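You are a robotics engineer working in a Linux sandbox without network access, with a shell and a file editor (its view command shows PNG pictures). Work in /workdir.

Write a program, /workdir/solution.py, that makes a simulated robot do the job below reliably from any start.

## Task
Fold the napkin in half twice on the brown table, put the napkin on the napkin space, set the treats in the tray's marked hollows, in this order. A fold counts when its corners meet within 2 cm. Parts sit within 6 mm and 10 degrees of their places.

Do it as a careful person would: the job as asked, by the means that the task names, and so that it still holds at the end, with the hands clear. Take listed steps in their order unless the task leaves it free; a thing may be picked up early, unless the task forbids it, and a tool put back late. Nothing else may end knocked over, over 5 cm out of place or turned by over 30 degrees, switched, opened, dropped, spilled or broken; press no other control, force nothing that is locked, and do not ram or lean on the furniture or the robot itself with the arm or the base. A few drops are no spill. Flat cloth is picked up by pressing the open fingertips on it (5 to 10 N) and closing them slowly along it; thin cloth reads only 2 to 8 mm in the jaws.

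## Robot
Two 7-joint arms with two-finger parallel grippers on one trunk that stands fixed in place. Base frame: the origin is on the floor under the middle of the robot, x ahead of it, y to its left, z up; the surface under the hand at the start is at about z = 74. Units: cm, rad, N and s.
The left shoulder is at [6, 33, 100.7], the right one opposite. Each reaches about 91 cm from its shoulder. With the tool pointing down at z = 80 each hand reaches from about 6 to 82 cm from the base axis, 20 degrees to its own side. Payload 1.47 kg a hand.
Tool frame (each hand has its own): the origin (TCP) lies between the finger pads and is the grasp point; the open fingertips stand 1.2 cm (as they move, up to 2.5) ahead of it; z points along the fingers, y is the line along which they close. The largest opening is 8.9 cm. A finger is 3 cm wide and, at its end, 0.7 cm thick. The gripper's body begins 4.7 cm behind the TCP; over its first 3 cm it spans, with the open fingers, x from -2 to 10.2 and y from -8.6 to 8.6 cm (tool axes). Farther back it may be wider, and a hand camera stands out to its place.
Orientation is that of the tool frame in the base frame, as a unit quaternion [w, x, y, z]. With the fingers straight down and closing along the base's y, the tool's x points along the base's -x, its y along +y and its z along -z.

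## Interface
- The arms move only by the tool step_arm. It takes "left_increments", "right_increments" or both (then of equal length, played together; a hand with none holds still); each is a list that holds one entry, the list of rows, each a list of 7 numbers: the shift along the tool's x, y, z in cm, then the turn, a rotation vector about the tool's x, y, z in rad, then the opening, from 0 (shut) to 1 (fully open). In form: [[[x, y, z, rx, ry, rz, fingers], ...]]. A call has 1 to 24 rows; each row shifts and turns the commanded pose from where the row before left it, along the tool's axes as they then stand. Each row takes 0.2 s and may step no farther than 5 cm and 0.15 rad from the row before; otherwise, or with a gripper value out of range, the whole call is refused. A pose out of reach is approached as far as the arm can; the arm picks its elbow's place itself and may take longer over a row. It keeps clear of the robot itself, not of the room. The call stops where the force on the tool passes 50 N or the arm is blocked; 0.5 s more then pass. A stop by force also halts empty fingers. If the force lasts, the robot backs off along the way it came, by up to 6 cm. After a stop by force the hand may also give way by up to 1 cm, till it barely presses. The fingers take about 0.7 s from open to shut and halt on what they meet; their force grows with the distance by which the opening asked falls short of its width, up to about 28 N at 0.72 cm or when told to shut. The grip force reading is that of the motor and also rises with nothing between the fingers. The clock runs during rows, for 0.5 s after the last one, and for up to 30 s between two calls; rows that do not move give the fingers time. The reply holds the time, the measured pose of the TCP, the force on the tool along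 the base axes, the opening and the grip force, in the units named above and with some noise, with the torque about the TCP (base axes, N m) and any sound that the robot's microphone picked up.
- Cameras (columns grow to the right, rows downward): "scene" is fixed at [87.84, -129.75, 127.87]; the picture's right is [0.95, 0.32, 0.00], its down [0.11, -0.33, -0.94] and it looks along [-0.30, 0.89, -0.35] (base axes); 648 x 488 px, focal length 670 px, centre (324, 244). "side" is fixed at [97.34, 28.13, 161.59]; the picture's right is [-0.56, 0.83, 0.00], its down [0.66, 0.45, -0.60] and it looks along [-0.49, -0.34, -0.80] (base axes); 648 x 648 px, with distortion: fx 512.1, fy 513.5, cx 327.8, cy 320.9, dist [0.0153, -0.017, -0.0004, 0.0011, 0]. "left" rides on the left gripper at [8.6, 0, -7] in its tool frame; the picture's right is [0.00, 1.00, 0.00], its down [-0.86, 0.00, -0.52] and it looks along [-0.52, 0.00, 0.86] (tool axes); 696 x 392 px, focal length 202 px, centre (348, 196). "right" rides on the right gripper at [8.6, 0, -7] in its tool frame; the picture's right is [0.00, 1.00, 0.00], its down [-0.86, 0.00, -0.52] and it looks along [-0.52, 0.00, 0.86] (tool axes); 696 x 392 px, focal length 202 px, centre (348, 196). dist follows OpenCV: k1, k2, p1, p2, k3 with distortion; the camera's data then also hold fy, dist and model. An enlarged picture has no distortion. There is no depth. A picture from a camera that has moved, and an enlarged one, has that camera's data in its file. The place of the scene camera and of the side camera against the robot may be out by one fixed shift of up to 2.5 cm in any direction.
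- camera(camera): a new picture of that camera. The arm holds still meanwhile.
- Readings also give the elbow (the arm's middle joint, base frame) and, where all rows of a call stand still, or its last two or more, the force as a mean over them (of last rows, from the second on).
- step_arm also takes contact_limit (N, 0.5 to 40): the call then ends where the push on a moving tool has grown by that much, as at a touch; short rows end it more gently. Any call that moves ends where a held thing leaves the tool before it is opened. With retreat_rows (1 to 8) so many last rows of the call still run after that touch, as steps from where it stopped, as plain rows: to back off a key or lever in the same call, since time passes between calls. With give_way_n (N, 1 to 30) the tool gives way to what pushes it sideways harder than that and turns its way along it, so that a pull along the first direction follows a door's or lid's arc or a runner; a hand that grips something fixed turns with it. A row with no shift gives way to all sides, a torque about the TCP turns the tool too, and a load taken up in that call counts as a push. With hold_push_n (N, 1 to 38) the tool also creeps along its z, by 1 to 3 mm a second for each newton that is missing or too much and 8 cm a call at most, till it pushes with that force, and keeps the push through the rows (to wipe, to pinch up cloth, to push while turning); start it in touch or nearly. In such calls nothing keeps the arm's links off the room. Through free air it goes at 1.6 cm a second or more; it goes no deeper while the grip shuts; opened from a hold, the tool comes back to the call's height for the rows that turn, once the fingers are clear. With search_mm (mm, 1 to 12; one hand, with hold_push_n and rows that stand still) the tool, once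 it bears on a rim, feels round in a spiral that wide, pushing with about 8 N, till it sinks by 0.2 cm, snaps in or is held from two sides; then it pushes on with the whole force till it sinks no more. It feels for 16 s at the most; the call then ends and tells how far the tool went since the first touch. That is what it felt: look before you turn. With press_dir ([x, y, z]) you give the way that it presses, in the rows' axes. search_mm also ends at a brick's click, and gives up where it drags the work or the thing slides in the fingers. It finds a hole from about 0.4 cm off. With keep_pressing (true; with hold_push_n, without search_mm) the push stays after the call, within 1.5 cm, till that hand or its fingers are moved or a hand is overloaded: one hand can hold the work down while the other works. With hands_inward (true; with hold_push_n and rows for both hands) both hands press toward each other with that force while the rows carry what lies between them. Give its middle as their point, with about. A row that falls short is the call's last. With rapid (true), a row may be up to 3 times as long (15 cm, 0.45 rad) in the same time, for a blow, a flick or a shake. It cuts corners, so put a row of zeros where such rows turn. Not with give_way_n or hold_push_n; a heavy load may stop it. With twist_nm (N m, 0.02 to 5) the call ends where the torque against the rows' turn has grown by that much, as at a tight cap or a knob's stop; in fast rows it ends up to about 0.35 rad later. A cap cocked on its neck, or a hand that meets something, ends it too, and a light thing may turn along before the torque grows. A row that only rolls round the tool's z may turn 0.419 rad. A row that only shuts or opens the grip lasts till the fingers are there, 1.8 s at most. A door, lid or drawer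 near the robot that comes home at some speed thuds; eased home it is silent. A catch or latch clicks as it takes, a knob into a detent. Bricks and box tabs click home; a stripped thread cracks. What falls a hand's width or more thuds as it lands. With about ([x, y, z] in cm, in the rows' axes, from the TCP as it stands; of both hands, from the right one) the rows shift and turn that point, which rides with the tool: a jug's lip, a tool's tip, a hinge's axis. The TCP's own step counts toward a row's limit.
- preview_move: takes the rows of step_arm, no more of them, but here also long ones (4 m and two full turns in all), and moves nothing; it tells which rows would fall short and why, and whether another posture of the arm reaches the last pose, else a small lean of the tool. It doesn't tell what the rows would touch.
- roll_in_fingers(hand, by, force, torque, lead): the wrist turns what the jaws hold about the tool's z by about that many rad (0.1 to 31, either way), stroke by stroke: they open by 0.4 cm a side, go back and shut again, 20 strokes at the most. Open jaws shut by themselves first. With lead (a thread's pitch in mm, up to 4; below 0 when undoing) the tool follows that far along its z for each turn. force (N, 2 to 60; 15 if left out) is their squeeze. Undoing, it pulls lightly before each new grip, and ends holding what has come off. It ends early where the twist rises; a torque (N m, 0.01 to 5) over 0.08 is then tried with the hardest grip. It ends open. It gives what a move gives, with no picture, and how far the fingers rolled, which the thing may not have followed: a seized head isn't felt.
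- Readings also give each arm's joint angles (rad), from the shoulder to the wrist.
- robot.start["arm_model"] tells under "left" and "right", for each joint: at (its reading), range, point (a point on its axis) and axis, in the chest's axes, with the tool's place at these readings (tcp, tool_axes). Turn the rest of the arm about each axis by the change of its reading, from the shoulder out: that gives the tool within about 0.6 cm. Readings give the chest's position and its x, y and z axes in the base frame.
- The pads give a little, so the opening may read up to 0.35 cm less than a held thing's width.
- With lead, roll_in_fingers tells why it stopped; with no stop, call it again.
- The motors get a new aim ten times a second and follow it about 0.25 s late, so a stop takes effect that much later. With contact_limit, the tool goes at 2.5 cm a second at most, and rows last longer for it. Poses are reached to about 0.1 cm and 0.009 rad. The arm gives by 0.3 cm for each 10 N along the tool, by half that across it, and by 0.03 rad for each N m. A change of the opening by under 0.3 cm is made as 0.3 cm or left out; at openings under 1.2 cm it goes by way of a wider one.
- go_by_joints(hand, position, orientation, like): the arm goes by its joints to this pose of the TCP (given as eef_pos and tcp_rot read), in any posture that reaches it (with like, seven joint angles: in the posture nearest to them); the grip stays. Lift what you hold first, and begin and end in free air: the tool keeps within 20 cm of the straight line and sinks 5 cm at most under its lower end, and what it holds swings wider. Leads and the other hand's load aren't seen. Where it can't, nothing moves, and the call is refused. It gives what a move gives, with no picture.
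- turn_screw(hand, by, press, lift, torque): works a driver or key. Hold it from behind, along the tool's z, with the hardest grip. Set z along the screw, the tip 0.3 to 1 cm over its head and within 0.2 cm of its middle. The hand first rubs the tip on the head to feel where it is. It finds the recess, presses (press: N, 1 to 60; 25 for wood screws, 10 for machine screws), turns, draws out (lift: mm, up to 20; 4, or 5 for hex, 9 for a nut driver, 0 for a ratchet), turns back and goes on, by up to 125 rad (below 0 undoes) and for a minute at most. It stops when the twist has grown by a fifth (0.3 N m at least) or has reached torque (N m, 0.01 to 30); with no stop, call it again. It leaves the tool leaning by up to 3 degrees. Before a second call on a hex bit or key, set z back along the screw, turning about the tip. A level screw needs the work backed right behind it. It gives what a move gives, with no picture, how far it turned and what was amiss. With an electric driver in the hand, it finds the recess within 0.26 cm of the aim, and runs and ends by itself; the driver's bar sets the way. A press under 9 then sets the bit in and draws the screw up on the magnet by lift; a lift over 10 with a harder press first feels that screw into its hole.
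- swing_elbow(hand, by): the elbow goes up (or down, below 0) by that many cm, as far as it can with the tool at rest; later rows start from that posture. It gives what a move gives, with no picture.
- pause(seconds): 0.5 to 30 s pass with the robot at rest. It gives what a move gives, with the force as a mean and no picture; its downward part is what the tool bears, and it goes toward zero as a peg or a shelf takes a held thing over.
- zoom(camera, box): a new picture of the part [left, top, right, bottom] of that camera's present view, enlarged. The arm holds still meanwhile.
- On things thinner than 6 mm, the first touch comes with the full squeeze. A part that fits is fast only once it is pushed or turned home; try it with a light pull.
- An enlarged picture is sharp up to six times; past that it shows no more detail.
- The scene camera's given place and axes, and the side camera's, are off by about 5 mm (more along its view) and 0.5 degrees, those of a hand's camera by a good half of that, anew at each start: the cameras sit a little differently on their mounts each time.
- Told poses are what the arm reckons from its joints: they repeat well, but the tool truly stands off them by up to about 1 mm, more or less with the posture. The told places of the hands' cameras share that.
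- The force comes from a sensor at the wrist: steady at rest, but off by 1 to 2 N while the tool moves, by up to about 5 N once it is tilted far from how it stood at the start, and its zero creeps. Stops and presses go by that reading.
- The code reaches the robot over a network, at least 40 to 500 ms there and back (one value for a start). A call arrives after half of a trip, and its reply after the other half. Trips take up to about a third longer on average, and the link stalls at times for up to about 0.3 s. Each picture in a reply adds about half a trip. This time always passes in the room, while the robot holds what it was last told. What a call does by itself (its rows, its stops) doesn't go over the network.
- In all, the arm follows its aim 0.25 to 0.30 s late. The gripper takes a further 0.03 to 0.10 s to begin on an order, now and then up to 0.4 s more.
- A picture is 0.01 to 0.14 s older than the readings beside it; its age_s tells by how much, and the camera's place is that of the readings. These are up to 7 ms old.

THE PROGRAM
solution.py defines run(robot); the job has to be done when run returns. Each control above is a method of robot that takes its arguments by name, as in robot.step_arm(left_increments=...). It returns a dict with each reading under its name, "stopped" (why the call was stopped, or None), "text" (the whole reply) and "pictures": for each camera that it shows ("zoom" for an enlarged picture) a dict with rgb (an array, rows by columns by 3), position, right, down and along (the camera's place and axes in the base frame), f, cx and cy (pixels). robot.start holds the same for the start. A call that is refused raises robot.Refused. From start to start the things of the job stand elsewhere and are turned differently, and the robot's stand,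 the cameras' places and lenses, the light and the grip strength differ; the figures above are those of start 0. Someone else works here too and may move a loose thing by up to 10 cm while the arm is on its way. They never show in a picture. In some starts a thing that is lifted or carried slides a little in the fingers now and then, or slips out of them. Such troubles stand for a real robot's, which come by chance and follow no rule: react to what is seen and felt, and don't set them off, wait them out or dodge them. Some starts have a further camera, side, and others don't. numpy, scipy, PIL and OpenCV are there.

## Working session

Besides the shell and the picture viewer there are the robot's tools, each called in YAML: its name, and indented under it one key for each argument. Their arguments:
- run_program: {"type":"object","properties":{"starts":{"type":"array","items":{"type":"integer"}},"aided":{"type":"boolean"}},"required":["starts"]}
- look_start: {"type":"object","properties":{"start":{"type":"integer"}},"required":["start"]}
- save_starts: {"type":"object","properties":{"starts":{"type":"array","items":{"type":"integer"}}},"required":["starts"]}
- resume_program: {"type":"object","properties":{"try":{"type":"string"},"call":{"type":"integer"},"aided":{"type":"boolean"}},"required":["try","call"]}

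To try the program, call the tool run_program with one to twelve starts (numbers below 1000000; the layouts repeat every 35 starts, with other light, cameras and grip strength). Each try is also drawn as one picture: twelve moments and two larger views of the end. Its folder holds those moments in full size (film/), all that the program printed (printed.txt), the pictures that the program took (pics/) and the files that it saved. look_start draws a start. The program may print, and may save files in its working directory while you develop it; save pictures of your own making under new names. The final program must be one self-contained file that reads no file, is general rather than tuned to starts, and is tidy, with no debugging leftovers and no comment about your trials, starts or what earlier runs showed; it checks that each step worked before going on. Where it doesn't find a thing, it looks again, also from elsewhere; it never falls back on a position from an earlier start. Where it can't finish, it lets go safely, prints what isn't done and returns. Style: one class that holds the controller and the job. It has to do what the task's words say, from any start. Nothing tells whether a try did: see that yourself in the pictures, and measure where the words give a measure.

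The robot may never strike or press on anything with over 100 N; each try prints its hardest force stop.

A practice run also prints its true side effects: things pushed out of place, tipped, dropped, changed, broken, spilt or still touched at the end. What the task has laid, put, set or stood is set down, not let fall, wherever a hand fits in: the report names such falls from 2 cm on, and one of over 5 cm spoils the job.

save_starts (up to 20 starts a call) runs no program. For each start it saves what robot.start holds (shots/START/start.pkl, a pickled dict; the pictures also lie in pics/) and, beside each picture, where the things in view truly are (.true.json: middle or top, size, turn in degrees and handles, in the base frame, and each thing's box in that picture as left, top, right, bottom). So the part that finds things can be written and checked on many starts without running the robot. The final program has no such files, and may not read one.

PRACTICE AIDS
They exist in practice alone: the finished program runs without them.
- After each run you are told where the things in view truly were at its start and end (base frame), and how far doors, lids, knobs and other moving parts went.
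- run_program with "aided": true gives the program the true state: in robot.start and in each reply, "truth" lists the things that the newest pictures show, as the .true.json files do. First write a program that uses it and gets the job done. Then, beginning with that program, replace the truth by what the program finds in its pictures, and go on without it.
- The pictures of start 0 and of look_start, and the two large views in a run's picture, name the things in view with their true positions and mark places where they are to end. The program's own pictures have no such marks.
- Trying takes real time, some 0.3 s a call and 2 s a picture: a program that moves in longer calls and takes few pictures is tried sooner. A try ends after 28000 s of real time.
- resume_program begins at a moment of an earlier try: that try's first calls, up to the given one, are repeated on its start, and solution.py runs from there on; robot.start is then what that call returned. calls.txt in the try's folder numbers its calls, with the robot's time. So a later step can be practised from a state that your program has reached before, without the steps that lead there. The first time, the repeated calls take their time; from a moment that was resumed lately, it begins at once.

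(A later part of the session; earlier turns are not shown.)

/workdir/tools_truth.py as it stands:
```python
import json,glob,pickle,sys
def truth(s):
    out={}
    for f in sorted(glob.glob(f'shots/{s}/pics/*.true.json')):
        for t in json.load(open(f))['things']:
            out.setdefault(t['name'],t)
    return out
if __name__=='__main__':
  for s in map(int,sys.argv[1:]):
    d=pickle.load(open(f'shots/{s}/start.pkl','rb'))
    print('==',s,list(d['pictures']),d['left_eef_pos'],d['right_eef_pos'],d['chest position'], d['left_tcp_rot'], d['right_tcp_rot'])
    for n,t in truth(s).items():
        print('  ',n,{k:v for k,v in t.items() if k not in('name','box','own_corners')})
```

View /workdir/v/m_right0.png

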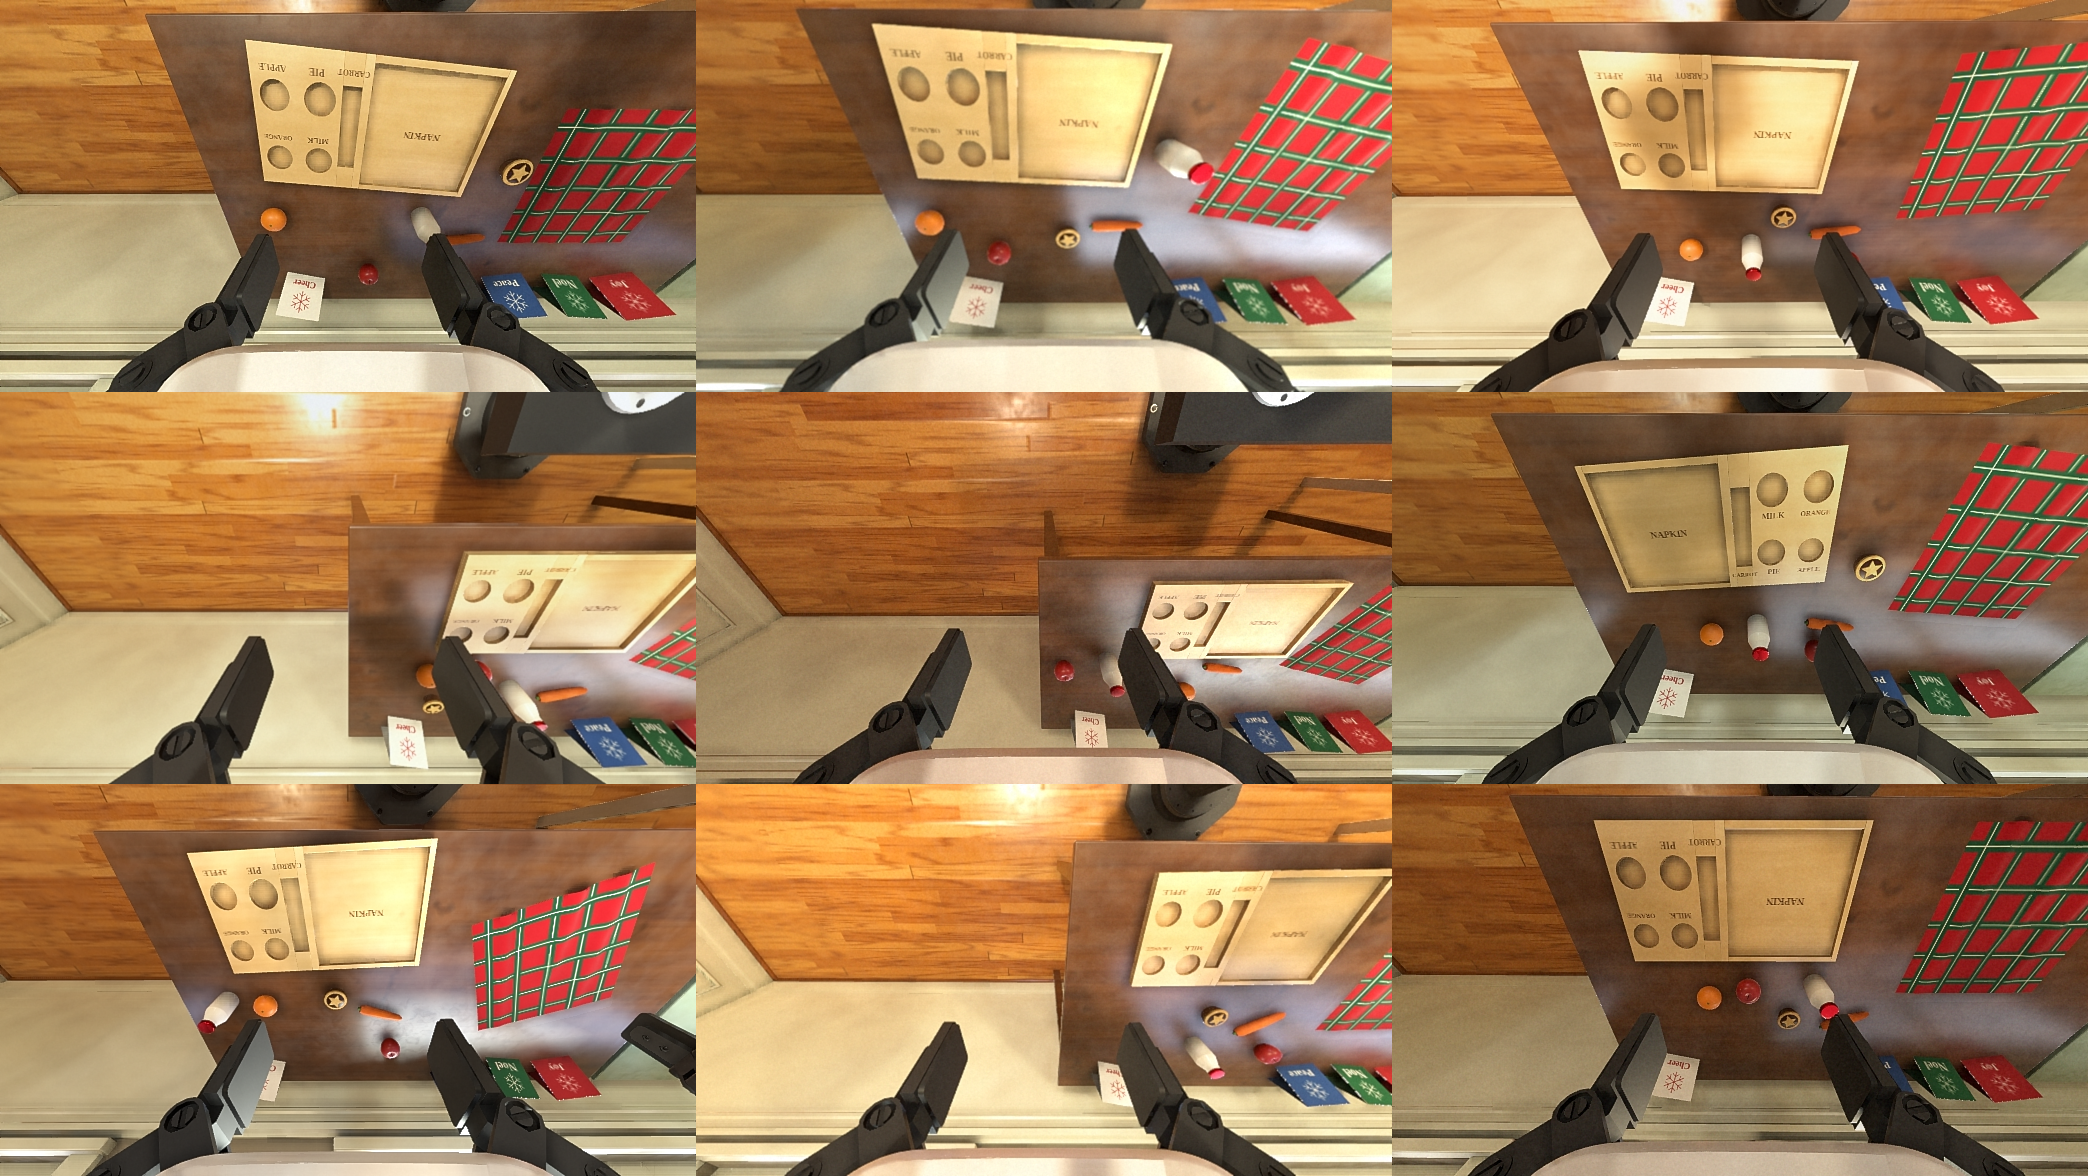

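View /workdir/v/m_right1.png

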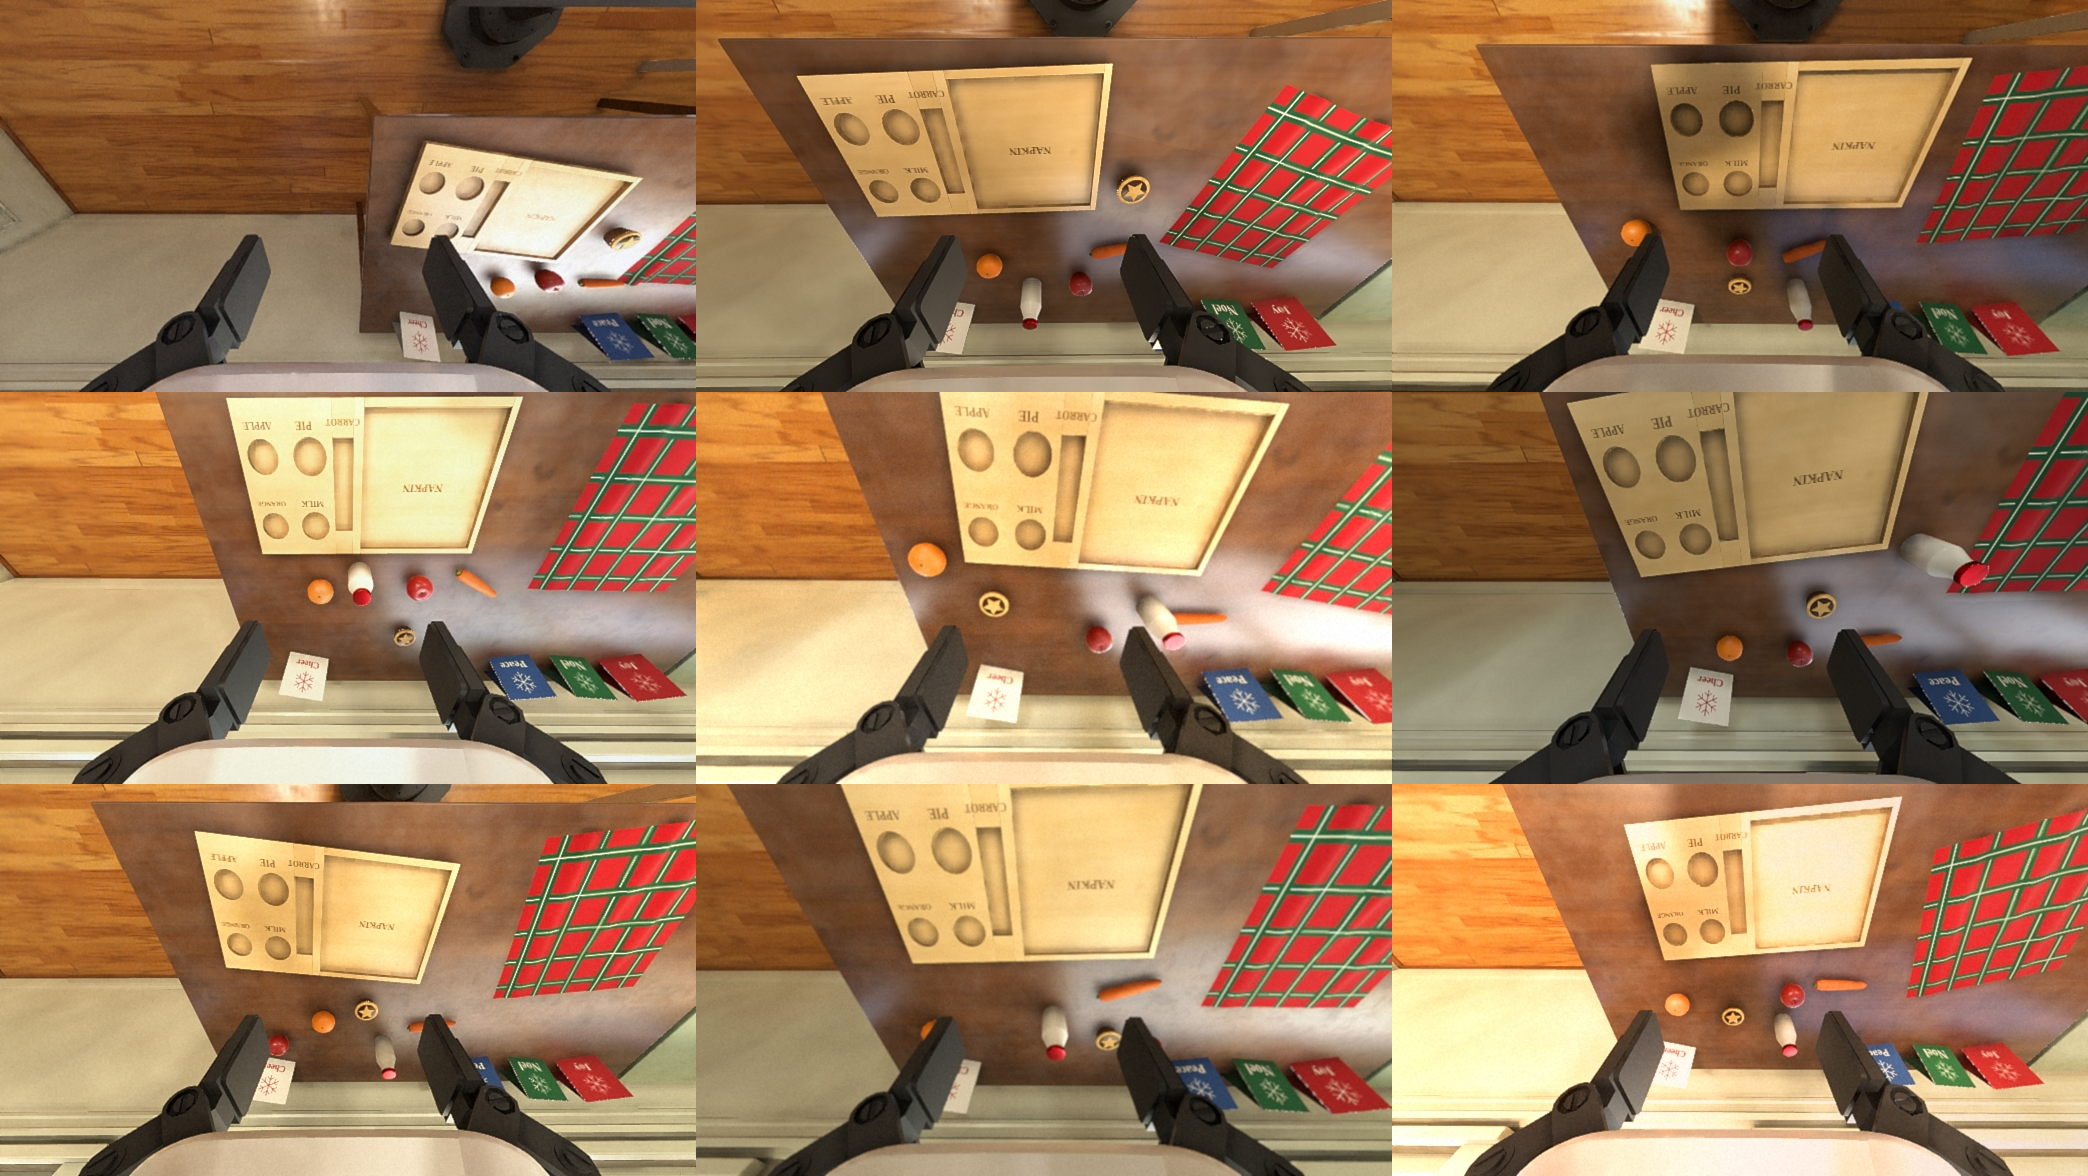

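View /workdir/v/m_scene0.png

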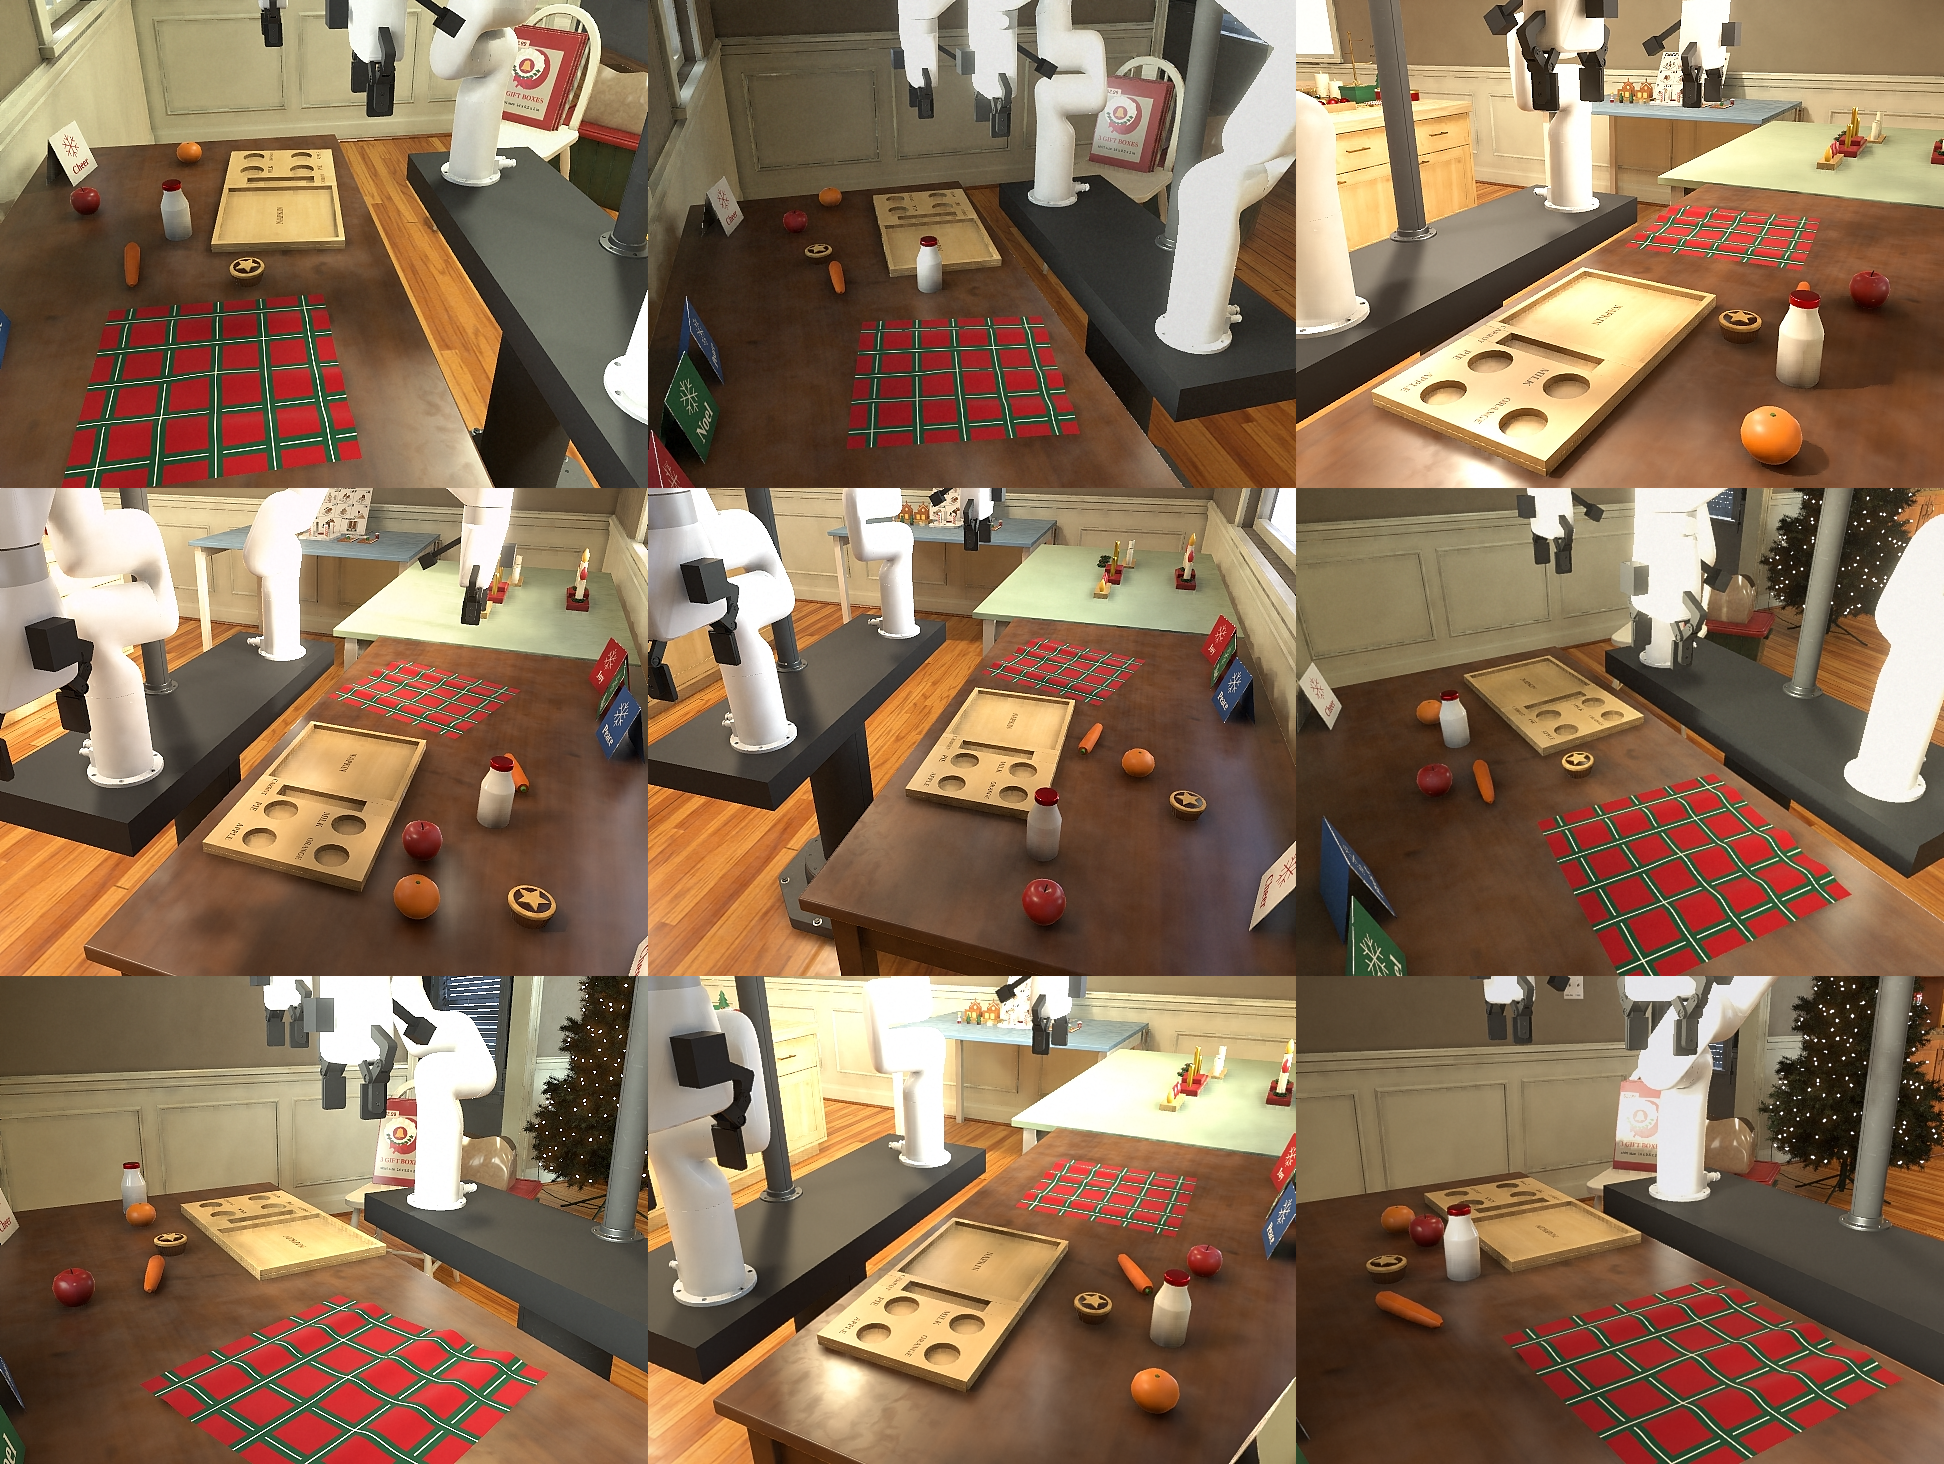

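```bash
cd /workdir; python3 - <<'E'
from tools_truth import *
import numpy as np
for s in range(20):
    t=truth(s); d=pickle.load(open(f'shots/{s}/start.pkl','rb'))
    c=np.array(t['napkin']['corners']); e=c[1]-c[0]; a=(np.degrees(np.arctan2(e[1],e[0]))+45)%90-45
    g=lambda n:tuple(t[n]['centre'][:2]) if n in t else None
    print(s,len(d['pictures']),'tab',t['brown table']['top'],'nap',g('napkin'),round(a),'tray',g('wooden treat tray'),t['wooden treat tray']['yaw'],'milk',g('small milk bottle'),'pie',g('mince pie'),'or',g('small orange'),'ap',g('small apple'),'car',g('carrot'),t['carrot']['yaw'], 'f',d['pictures']['left']['f'],d['pictures']['right']['f'])
E
```

```text
0 4 tab [66.0, -5.0, 74.0] nap (50.6, 17.4) -2 tray (46.5, -31.1) -94.0 milk (65.8, -58.3) pie (78.4, -30.0) or (68.8, -30.2) ap (78.0, -13.7) car (64.8, -11.9) 25.0 f 201.7 201.7
1 4 tab [66.0, 0.0, 74.0] nap (60.2, 21.5) -1 tray (47.8, -28.3) -96.0 milk (67.2, -15.9) pie (55.4, 0.3) or (66.8, -49.7) ap (85.3, -27.4) car (74.0, -5.0) 7.0 f 201.7 201.7
2 4 tab [61.0, 10.0, 74.0] nap (47.8, 33.0) -11 tray (40.5, -21.2) -93.0 milk (46.3, 5.1) pie (66.3, -12.5) or (61.5, -43.0) ap (70.4, -28.8) car (63.4, -1.3) 2.0 f 201.7 201.7
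3 4 tab [61.0, 5.0, 74.0] nap (44.7, 30.1) 4 tray (41.8, -24.3) -92.0 milk (68.8, -18.4) pie (59.8, -11.5) or (69.5, -33.1) ap (73.4, 6.1) car (64.9, 1.6) 8.0 f 201.7 201.7
4 4 tab [61.0, -5.0, 74.0] nap (47.6, 19.6) -19 tray (41.6, -27.2) -90.0 milk (67.2, -25.6) pie (73.5, -44.6) or (60.3, -48.5) ap (58.7, -37.7) car (69.2, -11.1) 17.0 f 201.7 201.7
5 4 tab [71.0, -5.0, 74.0] nap (58.3, 21.1) -17 tray (52.3, -22.0) -90.0 milk (65.3, -48.9) pie (85.8, -33.3) or (77.8, -24.0) ap (67.6, -60.7) car (68.9, -15.4) -10.0 f 201.7 201.7
6 4 tab [61.0, 5.0, 74.0] nap (46.8, 30.6) -5 tray (42.7, -25.3) 94.0 milk (65.0, -17.1) pie (49.6, 4.1) or (67.1, -28.0) ap (72.4, -2.2) car (65.1, 0.5) -9.0 f 201.7 201.7
7 4 tab [66.0, -5.0, 74.0] nap (56.4, 20.9) 20 tray (44.8, -30.5) -87.0 milk (65.6, -55.0) pie (64.4, -28.0) or (66.1, -45.3) ap (81.1, -13.1) car (69.7, -16.3) -17.0 f 201.7 201.7
8 4 tab [61.0, 10.0, 74.0] nap (52.6, 33.0) 1 tray (41.7, -17.0) -89.0 milk (73.7, -14.9) pie (62.7, -14.3) or (74.8, -29.2) ap (75.5, 5.7) car (65.5, -0.8) 36.0 f 201.7 201.7
9 4 tab [61.0, -5.0, 74.0] nap (44.9, 19.4) 0 tray (40.6, -34.0) -90.0 milk (58.3, -16.3) pie (67.8, -21.0) or (61.1, -39.9) ap (58.9, -31.1) car (68.6, -6.7) 22.0 f 201.7 201.7
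10 4 tab [66.0, 5.0, 74.0] nap (58.2, 27.3) -4 tray (49.4, -29.9) -99.0 milk (70.4, -34.9) pie (56.3, -0.7) or (72.4, -21.4) ap (69.4, -11.2) car (72.3, 5.8) -1.0 f 201.7 201.7
11 4 tab [66.0, 5.0, 74.0] nap (56.3, 29.7) -17 tray (46.1, -26.8) -88.0 milk (81.0, -18.6) pie (52.4, 0.1) or (71.7, -27.6) ap (77.9, -6.8) car (67.9, 0.8) 15.0 f 201.7 201.7
12 4 tab [66.0, 10.0, 74.0] nap (48.8, 35.9) 6 tray (44.5, -7.8) -89.0 milk (81.0, -2.7) pie (78.7, -17.0) or (61.8, -37.7) ap (66.8, -17.0) car (67.4, -1.9) 27.0 f 201.7 201.7
13 4 tab [61.0, 0.0, 74.0] nap (45.9, 22.8) -2 tray (40.9, -30.7) -90.0 milk (57.3, -31.9) pie (74.8, -19.9) or (61.1, -40.3) ap (59.8, -19.1) car (59.8, -5.8) -30.0 f 201.7 201.7
14 4 tab [61.0, 0.0, 74.0] nap (47.5, 26.0) -11 tray (43.4, -26.9) -93.0 milk (63.8, -13.6) pie (62.2, -44.2) or (53.1, -54.2) ap (70.8, -23.1) car (66.3, -2.9) 2.0 f 201.7 201.7
15 4 tab [56.0, -10.0, 74.0] nap (39.1, 6.9) 1 tray (37.1, -46.3) -83.0 milk (46.3, -18.7) pie (57.1, -32.9) or (68.2, -50.3) ap (69.5, -35.2) car (66.8, -19.1) 7.0 f 201.7 201.7
16 4 tab [61.0, 5.0, 74.0] nap (44.7, 29.8) 5 tray (43.3, -22.8) -96.0 milk (76.5, -9.7) pie (64.0, -14.9) or (67.4, -25.2) ap (75.0, -37.5) car (69.7, 2.3) 9.0 f 201.7 201.7
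17 4 tab [61.0, -5.0, 74.0] nap (51.4, 19.6) -1 tray (44.4, -31.1) -89.0 milk (69.4, -26.7) pie (74.9, -14.7) or (72.7, -51.7) ap (76.5, -5.8) car (62.2, -12.5) 17.0 f 201.7 201.7
18 4 tab [56.0, 5.0, 74.0] nap (42.7, 30.2) 15 tray (38.1, -18.2) -85.0 milk (69.4, -10.7) pie (66.5, -23.6) or (62.7, -36.8) ap (59.6, -9.9) car (57.7, 1.5) -1.0 f 201.7 201.7
19 4 tab [66.0, -5.0, 74.0] nap (50.7, 19.2) -7 tray (44.5, -33.0) -89.0 milk (76.9, -34.1) pie (61.7, -24.0) or (65.6, -55.6) ap (75.4, -19.9) car (68.3, -8.2) 3.0 f 201.7 201.7
```

look_start:
  start: 6

```text
time_s: 0.0
left_eef_pos: [42.71, 17.8, 99.93]
left_tcp_rot: [0.0, 0.0, 1.0, 0.0]
left_ft_force: [0.0, 0.0, 0.0]
left_torque: [0.0, 0.0, 0.0]
left_grip_width: 8.89
left_finger_force: 0.0
left_joint angles: [0.675, -0.271, -0.257, 2.22, -0.073, 1.185, -2.686]
left_elbow: [4.51, 35.88, 130.29]
right_eef_pos: [41.18, -21.14, 104.64]
right_tcp_rot: [0.001, 0.001, 1.0, 0.0]
right_ft_force: [0.0, 0.0, 0.0]
right_torque: [0.0, 0.0, 0.0]
right_grip_width: 8.89
right_finger_force: 0.1
right_joint angles: [1.384, -0.595, -0.813, 2.155, -0.426, 1.435, -2.414]
right_elbow: [7.2, -46.91, 127.0]
chest position: [0.01, 0.0, 100.7]
chest axes: [[1.0, -0.0004, 0.0], [0.0004, 1.0, 0.0], [0.0, 0.0, 1.0]]
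pictures: runs/002_start6/pics/000_scene.png, runs/002_start6/pics/000_right.png, runs/002_start6/pics/000_left.png, runs/002_start6/pics/000_side.png
```

View /workdir/runs/002_start6/pics/000_side.png

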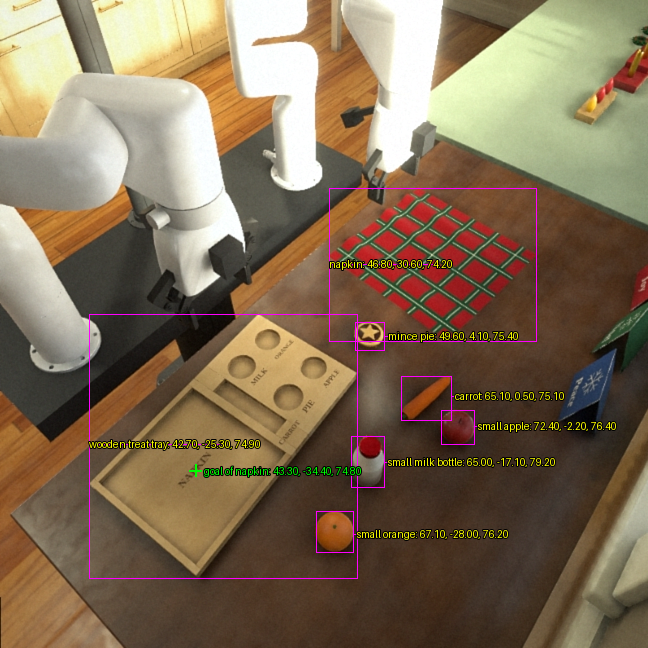

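```bash
cd /workdir; cat > dev.py <<'E'
import time, pickle, json
import numpy as np, cv2
from scipy.spatial.transform import Rotation as Rot
DOWN=np.diag([-1.,1,-1])
def rot(yaw=0,pitch=0):
    return Rot.from_euler('z',yaw,degrees=True).as_matrix()@DOWN@Rot.from_euler('y',pitch,degrees=True).as_matrix()
class Dev:
    def __init__(s,robot):
        s.r=robot; s.last=robot.start; s.n=0
        s.grip={h:min(1,s.last[h+'_grip_width']/8.89) for h in('left','right')}
    def pose(s,h):
        q=s.last[h+'_tcp_rot']
        return np.array(s.last[h+'_eef_pos'],float),Rot.from_quat([*q[1:],q[0]]).as_matrix()
    def call(s,name,**k):
        t=time.time(); r=getattr(s.r,name)(**k)
        if 'left_eef_pos' in r: s.last=r
        s.dt=time.time()-t
        return r
    def show(s,tag,hands=('left','right')):
        r=s.last
        print(tag,'t=%.1f'%r['time_s'],'dt=%.1f'%s.dt,r['stopped'],list(r.get('pictures',{})),*[f"\n   {h} {r[h+'_eef_pos']} F{r[h+'_ft_force']} w{r[h+'_grip_width']} gf{r[h+'_finger_force']} q{np.round(r[h+'_joint angles'],2).tolist()}" for h in hands])
    def nap(s):
        for t in (s.last.get('truth') or {}).get('things',[]) if isinstance(s.last.get('truth'),dict) else (s.last.get('truth') or []):
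            if t['name']=='napkin': return t
    def path(s,paths,step=4.,turn=.13,**k):
        # paths: hand -> list of (p,R,g); equal lengths
        rows={h:[] for h in paths}; cur={h:(*s.pose(h),s.grip[h]) for h in paths}
        for i in range(len(next(iter(paths.values())))):
            n=1
            for h in paths:
                p,R,g=paths[h][i]; p0,R0,g0=cur[h]
                n=max(n,int(np.ceil(np.linalg.norm(p-p0)/step)),int(np.ceil(Rot.from_matrix(R0.T@R).magnitude()/turn)))
            for h in paths:
                p,R,g=paths[h][i]; p0,R0,g0=cur[h]; g=g0 if g is None else g
                rv=Rot.from_matrix(R0.T@R).as_rotvec()/n; Rc=R0
                for j in range(n):
                    rows[h].append([*map(float,Rc.T@(np.array(p)-p0)/n),*map(float,rv),float(g)]); Rc=Rc@Rot.from_rotvec(rv).as_matrix()
                cur[h]=(np.array(p,float),R,g); s.grip[h]=g
        N=len(next(iter(rows.values())))
        for a in range(0,N,24):
            r=s.call('step_arm',**{h+'_increments':[rows[h][a:a+24]] for h in rows},**k)
            if r['stopped']: break
        return r
    def go(s,h,p,R=None,g=None,**k):
        return s.path({h:[(np.array(p,float),s.pose(h)[1] if R is None else R,g)]},**k)
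    def save(s,name,pic):
        pickle.dump(pic,open(name+'.pkl','wb'))
E
cat > solution.py <<'E'
import sys; sys.path.insert(0,'/workdir')
from dev import *
def run(robot):
    import os; print(os.getcwd(), os.listdir('.'))
    d=Dev(robot)
    print(robot.start.keys(), robot.start.get('truth'))
    r=d.go('right',[42,-40,97],rot(0,0)); d.show('a'); print(r['text']); print(r.keys())
    r=d.call('zoom',camera='right',box=[250,0,570,200]); print(d.dt, r['text'], {k:(v if k!='rgb' else v.shape) for k,v in r['pictures']['zoom'].items()})
    r=d.go('right',[50,-42,100],rot(0,-25)); d.show('b')
    r=d.call('camera',camera='right'); print(d.dt, r['text'])
    r=d.call('preview_move',right_increments=[[[-50,0,10,0,0,0,1]]]); print(d.dt,r)
    r=d.call('preview_move',right_increments=[[[0,0,0,0,0,3,1]]]); print(d.dt,r)
    r=d.call('preview_move',right_increments=[[[0,0,0,0,0,-3,1]]]); print(d.dt,r)
    r=d.go('left',[45,19,80],rot(0,0),.45); d.show('c')
    r=d.go('left',[45,19,74],contact_limit=4,step=.5); d.show('d'); print(r['text'])
    r=d.call('step_arm',left_increments=[[[0,0,0,0,0,0,.45]]*5],hold_push_n=7); d.show('e'); print(r['text'])
    r=d.call('step_arm',left_increments=[[[0,0,0,0,0,0,g] for g in np.linspace(.45,0,12)]+[[0]*7]*3],hold_push_n=7); d.show('f'); print(r['text'])
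    d.grip['left']=0
    r=d.go('left',[45,19,84],step=1); d.show('g'); print(d.nap())
    r=d.call('camera',camera='scene')
    r=d.go('left',[45,19,100],step=2); d.show('g'); print(d.nap())
    r=d.call('camera',camera='scene')
E
```

```text
(no output)
```

run_program:
  starts: [9]
  aided: true

```text
start 9: the program ran to its end; ended at 18 s after 15 calls; force stops 0; side effects: eve napkin is still touched; picture: runs/003_start9/film.png
truly, at the start (base frame, cm): napkin middle [44.9, 19.4, 74.2], its own corners [[28.7, 34.8, 74.0], [29.0, 3.7, 74.0], [60.9, 3.6, 74.1], [60.6, 35.5, 74.0]], 100% lying open; brown table top [61.0, -5.0, 74.0], turned -90.0 degrees; napkin space top [40.6, -24.9, 74.8], turned -90.0 degrees; wooden treat tray middle [40.6, -34.0, 74.9], turned -90.0 degrees; small milk bottle middle [58.3, -16.3, 79.2], turned -78.0 degrees; mince pie middle [67.8, -21.0, 75.4], turned -178.0 degrees; small orange middle [61.1, -39.9, 76.2], turned 114.0 degrees; small apple middle [58.9, -31.1, 76.4], turned -89.0 degrees; carrot middle [68.6, -6.7, 75.1], turned 22.0 degrees
truly, at the end (base frame, cm): napkin middle [46.0, 18.5, 88.9], its own corners [[42.1, 15.5, 78.6], [40.6, 17.5, 78.7], [50.9, 20.6, 79.0], [51.8, 19.8, 79.0]], 16% lying open; brown table top [61.0, -5.0, 74.0], turned -90.0 degrees; napkin space top [40.6, -24.9, 74.8], turned -90.0 degrees; wooden treat tray middle [40.6, -34.0, 74.9], turned -90.0 degrees; small milk bottle middle [58.3, -16.3, 79.2], turned -78.0 degrees; mince pie middle [67.8, -21.0, 75.4], turned -178.0 degrees; small orange middle [61.1, -39.9, 76.2], turned 114.0 degrees; small apple middle [58.9, -31.1, 76.4], turned -89.0 degrees; carrot middle [68.6, -6.7,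 75.1], turned 22.0 degrees; white greeting card middle [87.0, -51.0, 79.3], turned -106.0 degrees
ht_mean force: [-0.05, 0.05, 0.08]
right_torque: [0.0, 0.0, 0.0]
right_grip_width: 8.89
right_finger_force: 0.1
right_joint angles: [-1.122, -0.536, 0.801, 2.423, 0.738, 0.798, 2.384]
right_elbow: [4.3, -20.68, 127.8]
left joints allow a turn about the tool's z of: [0.349, -6.283]
chest position: [-0.0, 0.0, 100.7]
chest axes: [[1.0, 0.0, 0.0001], [0.0, 1.0, 0.0], [-0.0001, 0.0, 1.0]]
f t=13.5 dt=21.6 None [] 
   left [45.18, 18.97, 76.58] F[-0.2, 1.6, 6.5] w0.14 gf19.6 q[0.38, 0.22, -0.04, 2.45, 0.01, 0.48, -2.8] 
   right [49.99, -42.04, 100.07] F[0.0, 0.0, 0.0] w8.89 gf0.2 q[-1.12, -0.54, 0.8, 2.42, 0.74, 0.8, 2.38]
time_s: 13.5
left_eef_pos: [45.18, 18.97, 76.58]
left_tcp_rot: [0.001, -0.002, 1.0, 0.001]
left_ft_force: [-0.2, 1.6, 6.5]
left_mean force: [-0.29, 0.66, 7.11]
left_torque: [0.02, -0.03, 0.0]
left_grip_width: 0.14
left_finger_force: 19.6
left_joint angles: [0.38, 0.218, -0.035, 2.449, 0.012, 0.475, -2.801]
left_elbow: [16.7, 28.89, 128.19]
right_eef_pos: [49.99, -42.04, 100.07]
right_tcp_rot: [0.216, 0.003, 0.976, -0.002]
right_ft_force: [0.0, 0.0, 0.0]
right_mean force: [-0.05, 0.02, 0.08]
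right_torque: [0.0, 0.0, 0.0]
right_grip_width: 8.89
right_finger_force: 0.2
right_joint angles: [-1.122, -0.536, 0.801, 2.423, 0.738, 0.798, 2.384]
right_elbow: [4.3, -20.68, 127.8]
left joints allow a turn about the tool's z of: [0.349, -6.283]
chest position: [-0.0, 0.0, 100.7]
chest axes: [[1.0, 0.0, 0.0001], [0.0, 1.0, 0.0], [-0.0001, 0.0, 1.0]]
g t=15.8 dt=22.2 None [] 
   left [44.88, 19.05, 83.75] F[0.2, 0.1, -0.2] w0.14 gf19.5 q[0.37, 0.02, -0.03, 2.43, -0.0, 0.69, -2.79] 
   right [49.99, -42.04, 100.07] F[-0.4, 0.1, 0.2] w8.89 gf0.0 q[-1.12, -0.54, 0.8, 2.42, 0.74, 0.8, 2.38]
{'name': 'napkin', 'centre': [44.7, 19.1, 76.6], 'corners': [[31.1, 6.3, 74.0], [59.2, 7.2, 74.1], [59.5, 31.4, 74.0], [28.6, 30.1, 74.0]], 'top_z': 82.6, 'own_corners': [[28.6, 30.1, 74.0], [31.1, 6.3, 74.0], [59.2, 7.2, 74.1], [59.5, 31.4, 74.0]], 'lies_open': 0.73}
g t=18.3 dt=21.9 None [] 
   left [45.03, 19.02, 100.0] F[0.1, 0.1, -0.2] w0.14 gf19.6 q[0.37, -0.2, -0.02, 2.16, -0.01, 1.18, -2.79] 
   right [50.0, -42.04, 100.07] F[-0.2, 0.1, 0.1] w8.89 gf0.1 q[-1.12, -0.54, 0.8, 2.42, 0.74, 0.8, 2.38]
{'name': 'napkin', 'centre': [46.1, 18.4, 88.9], 'corners': [[52.3, 10.3, 91.1], [54.3, 15.8, 85.7], [43.2, 27.8, 86.7], [39.0, 19.0, 82.1]], 'top_z': 98.9, 'own_corners': [[42.0, 14.5, 78.7], [41.1, 17.1, 78.6], [51.0, 20.2, 79.0], [52.1, 19.6, 79.0]], 'lies_open': 0.16}
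```

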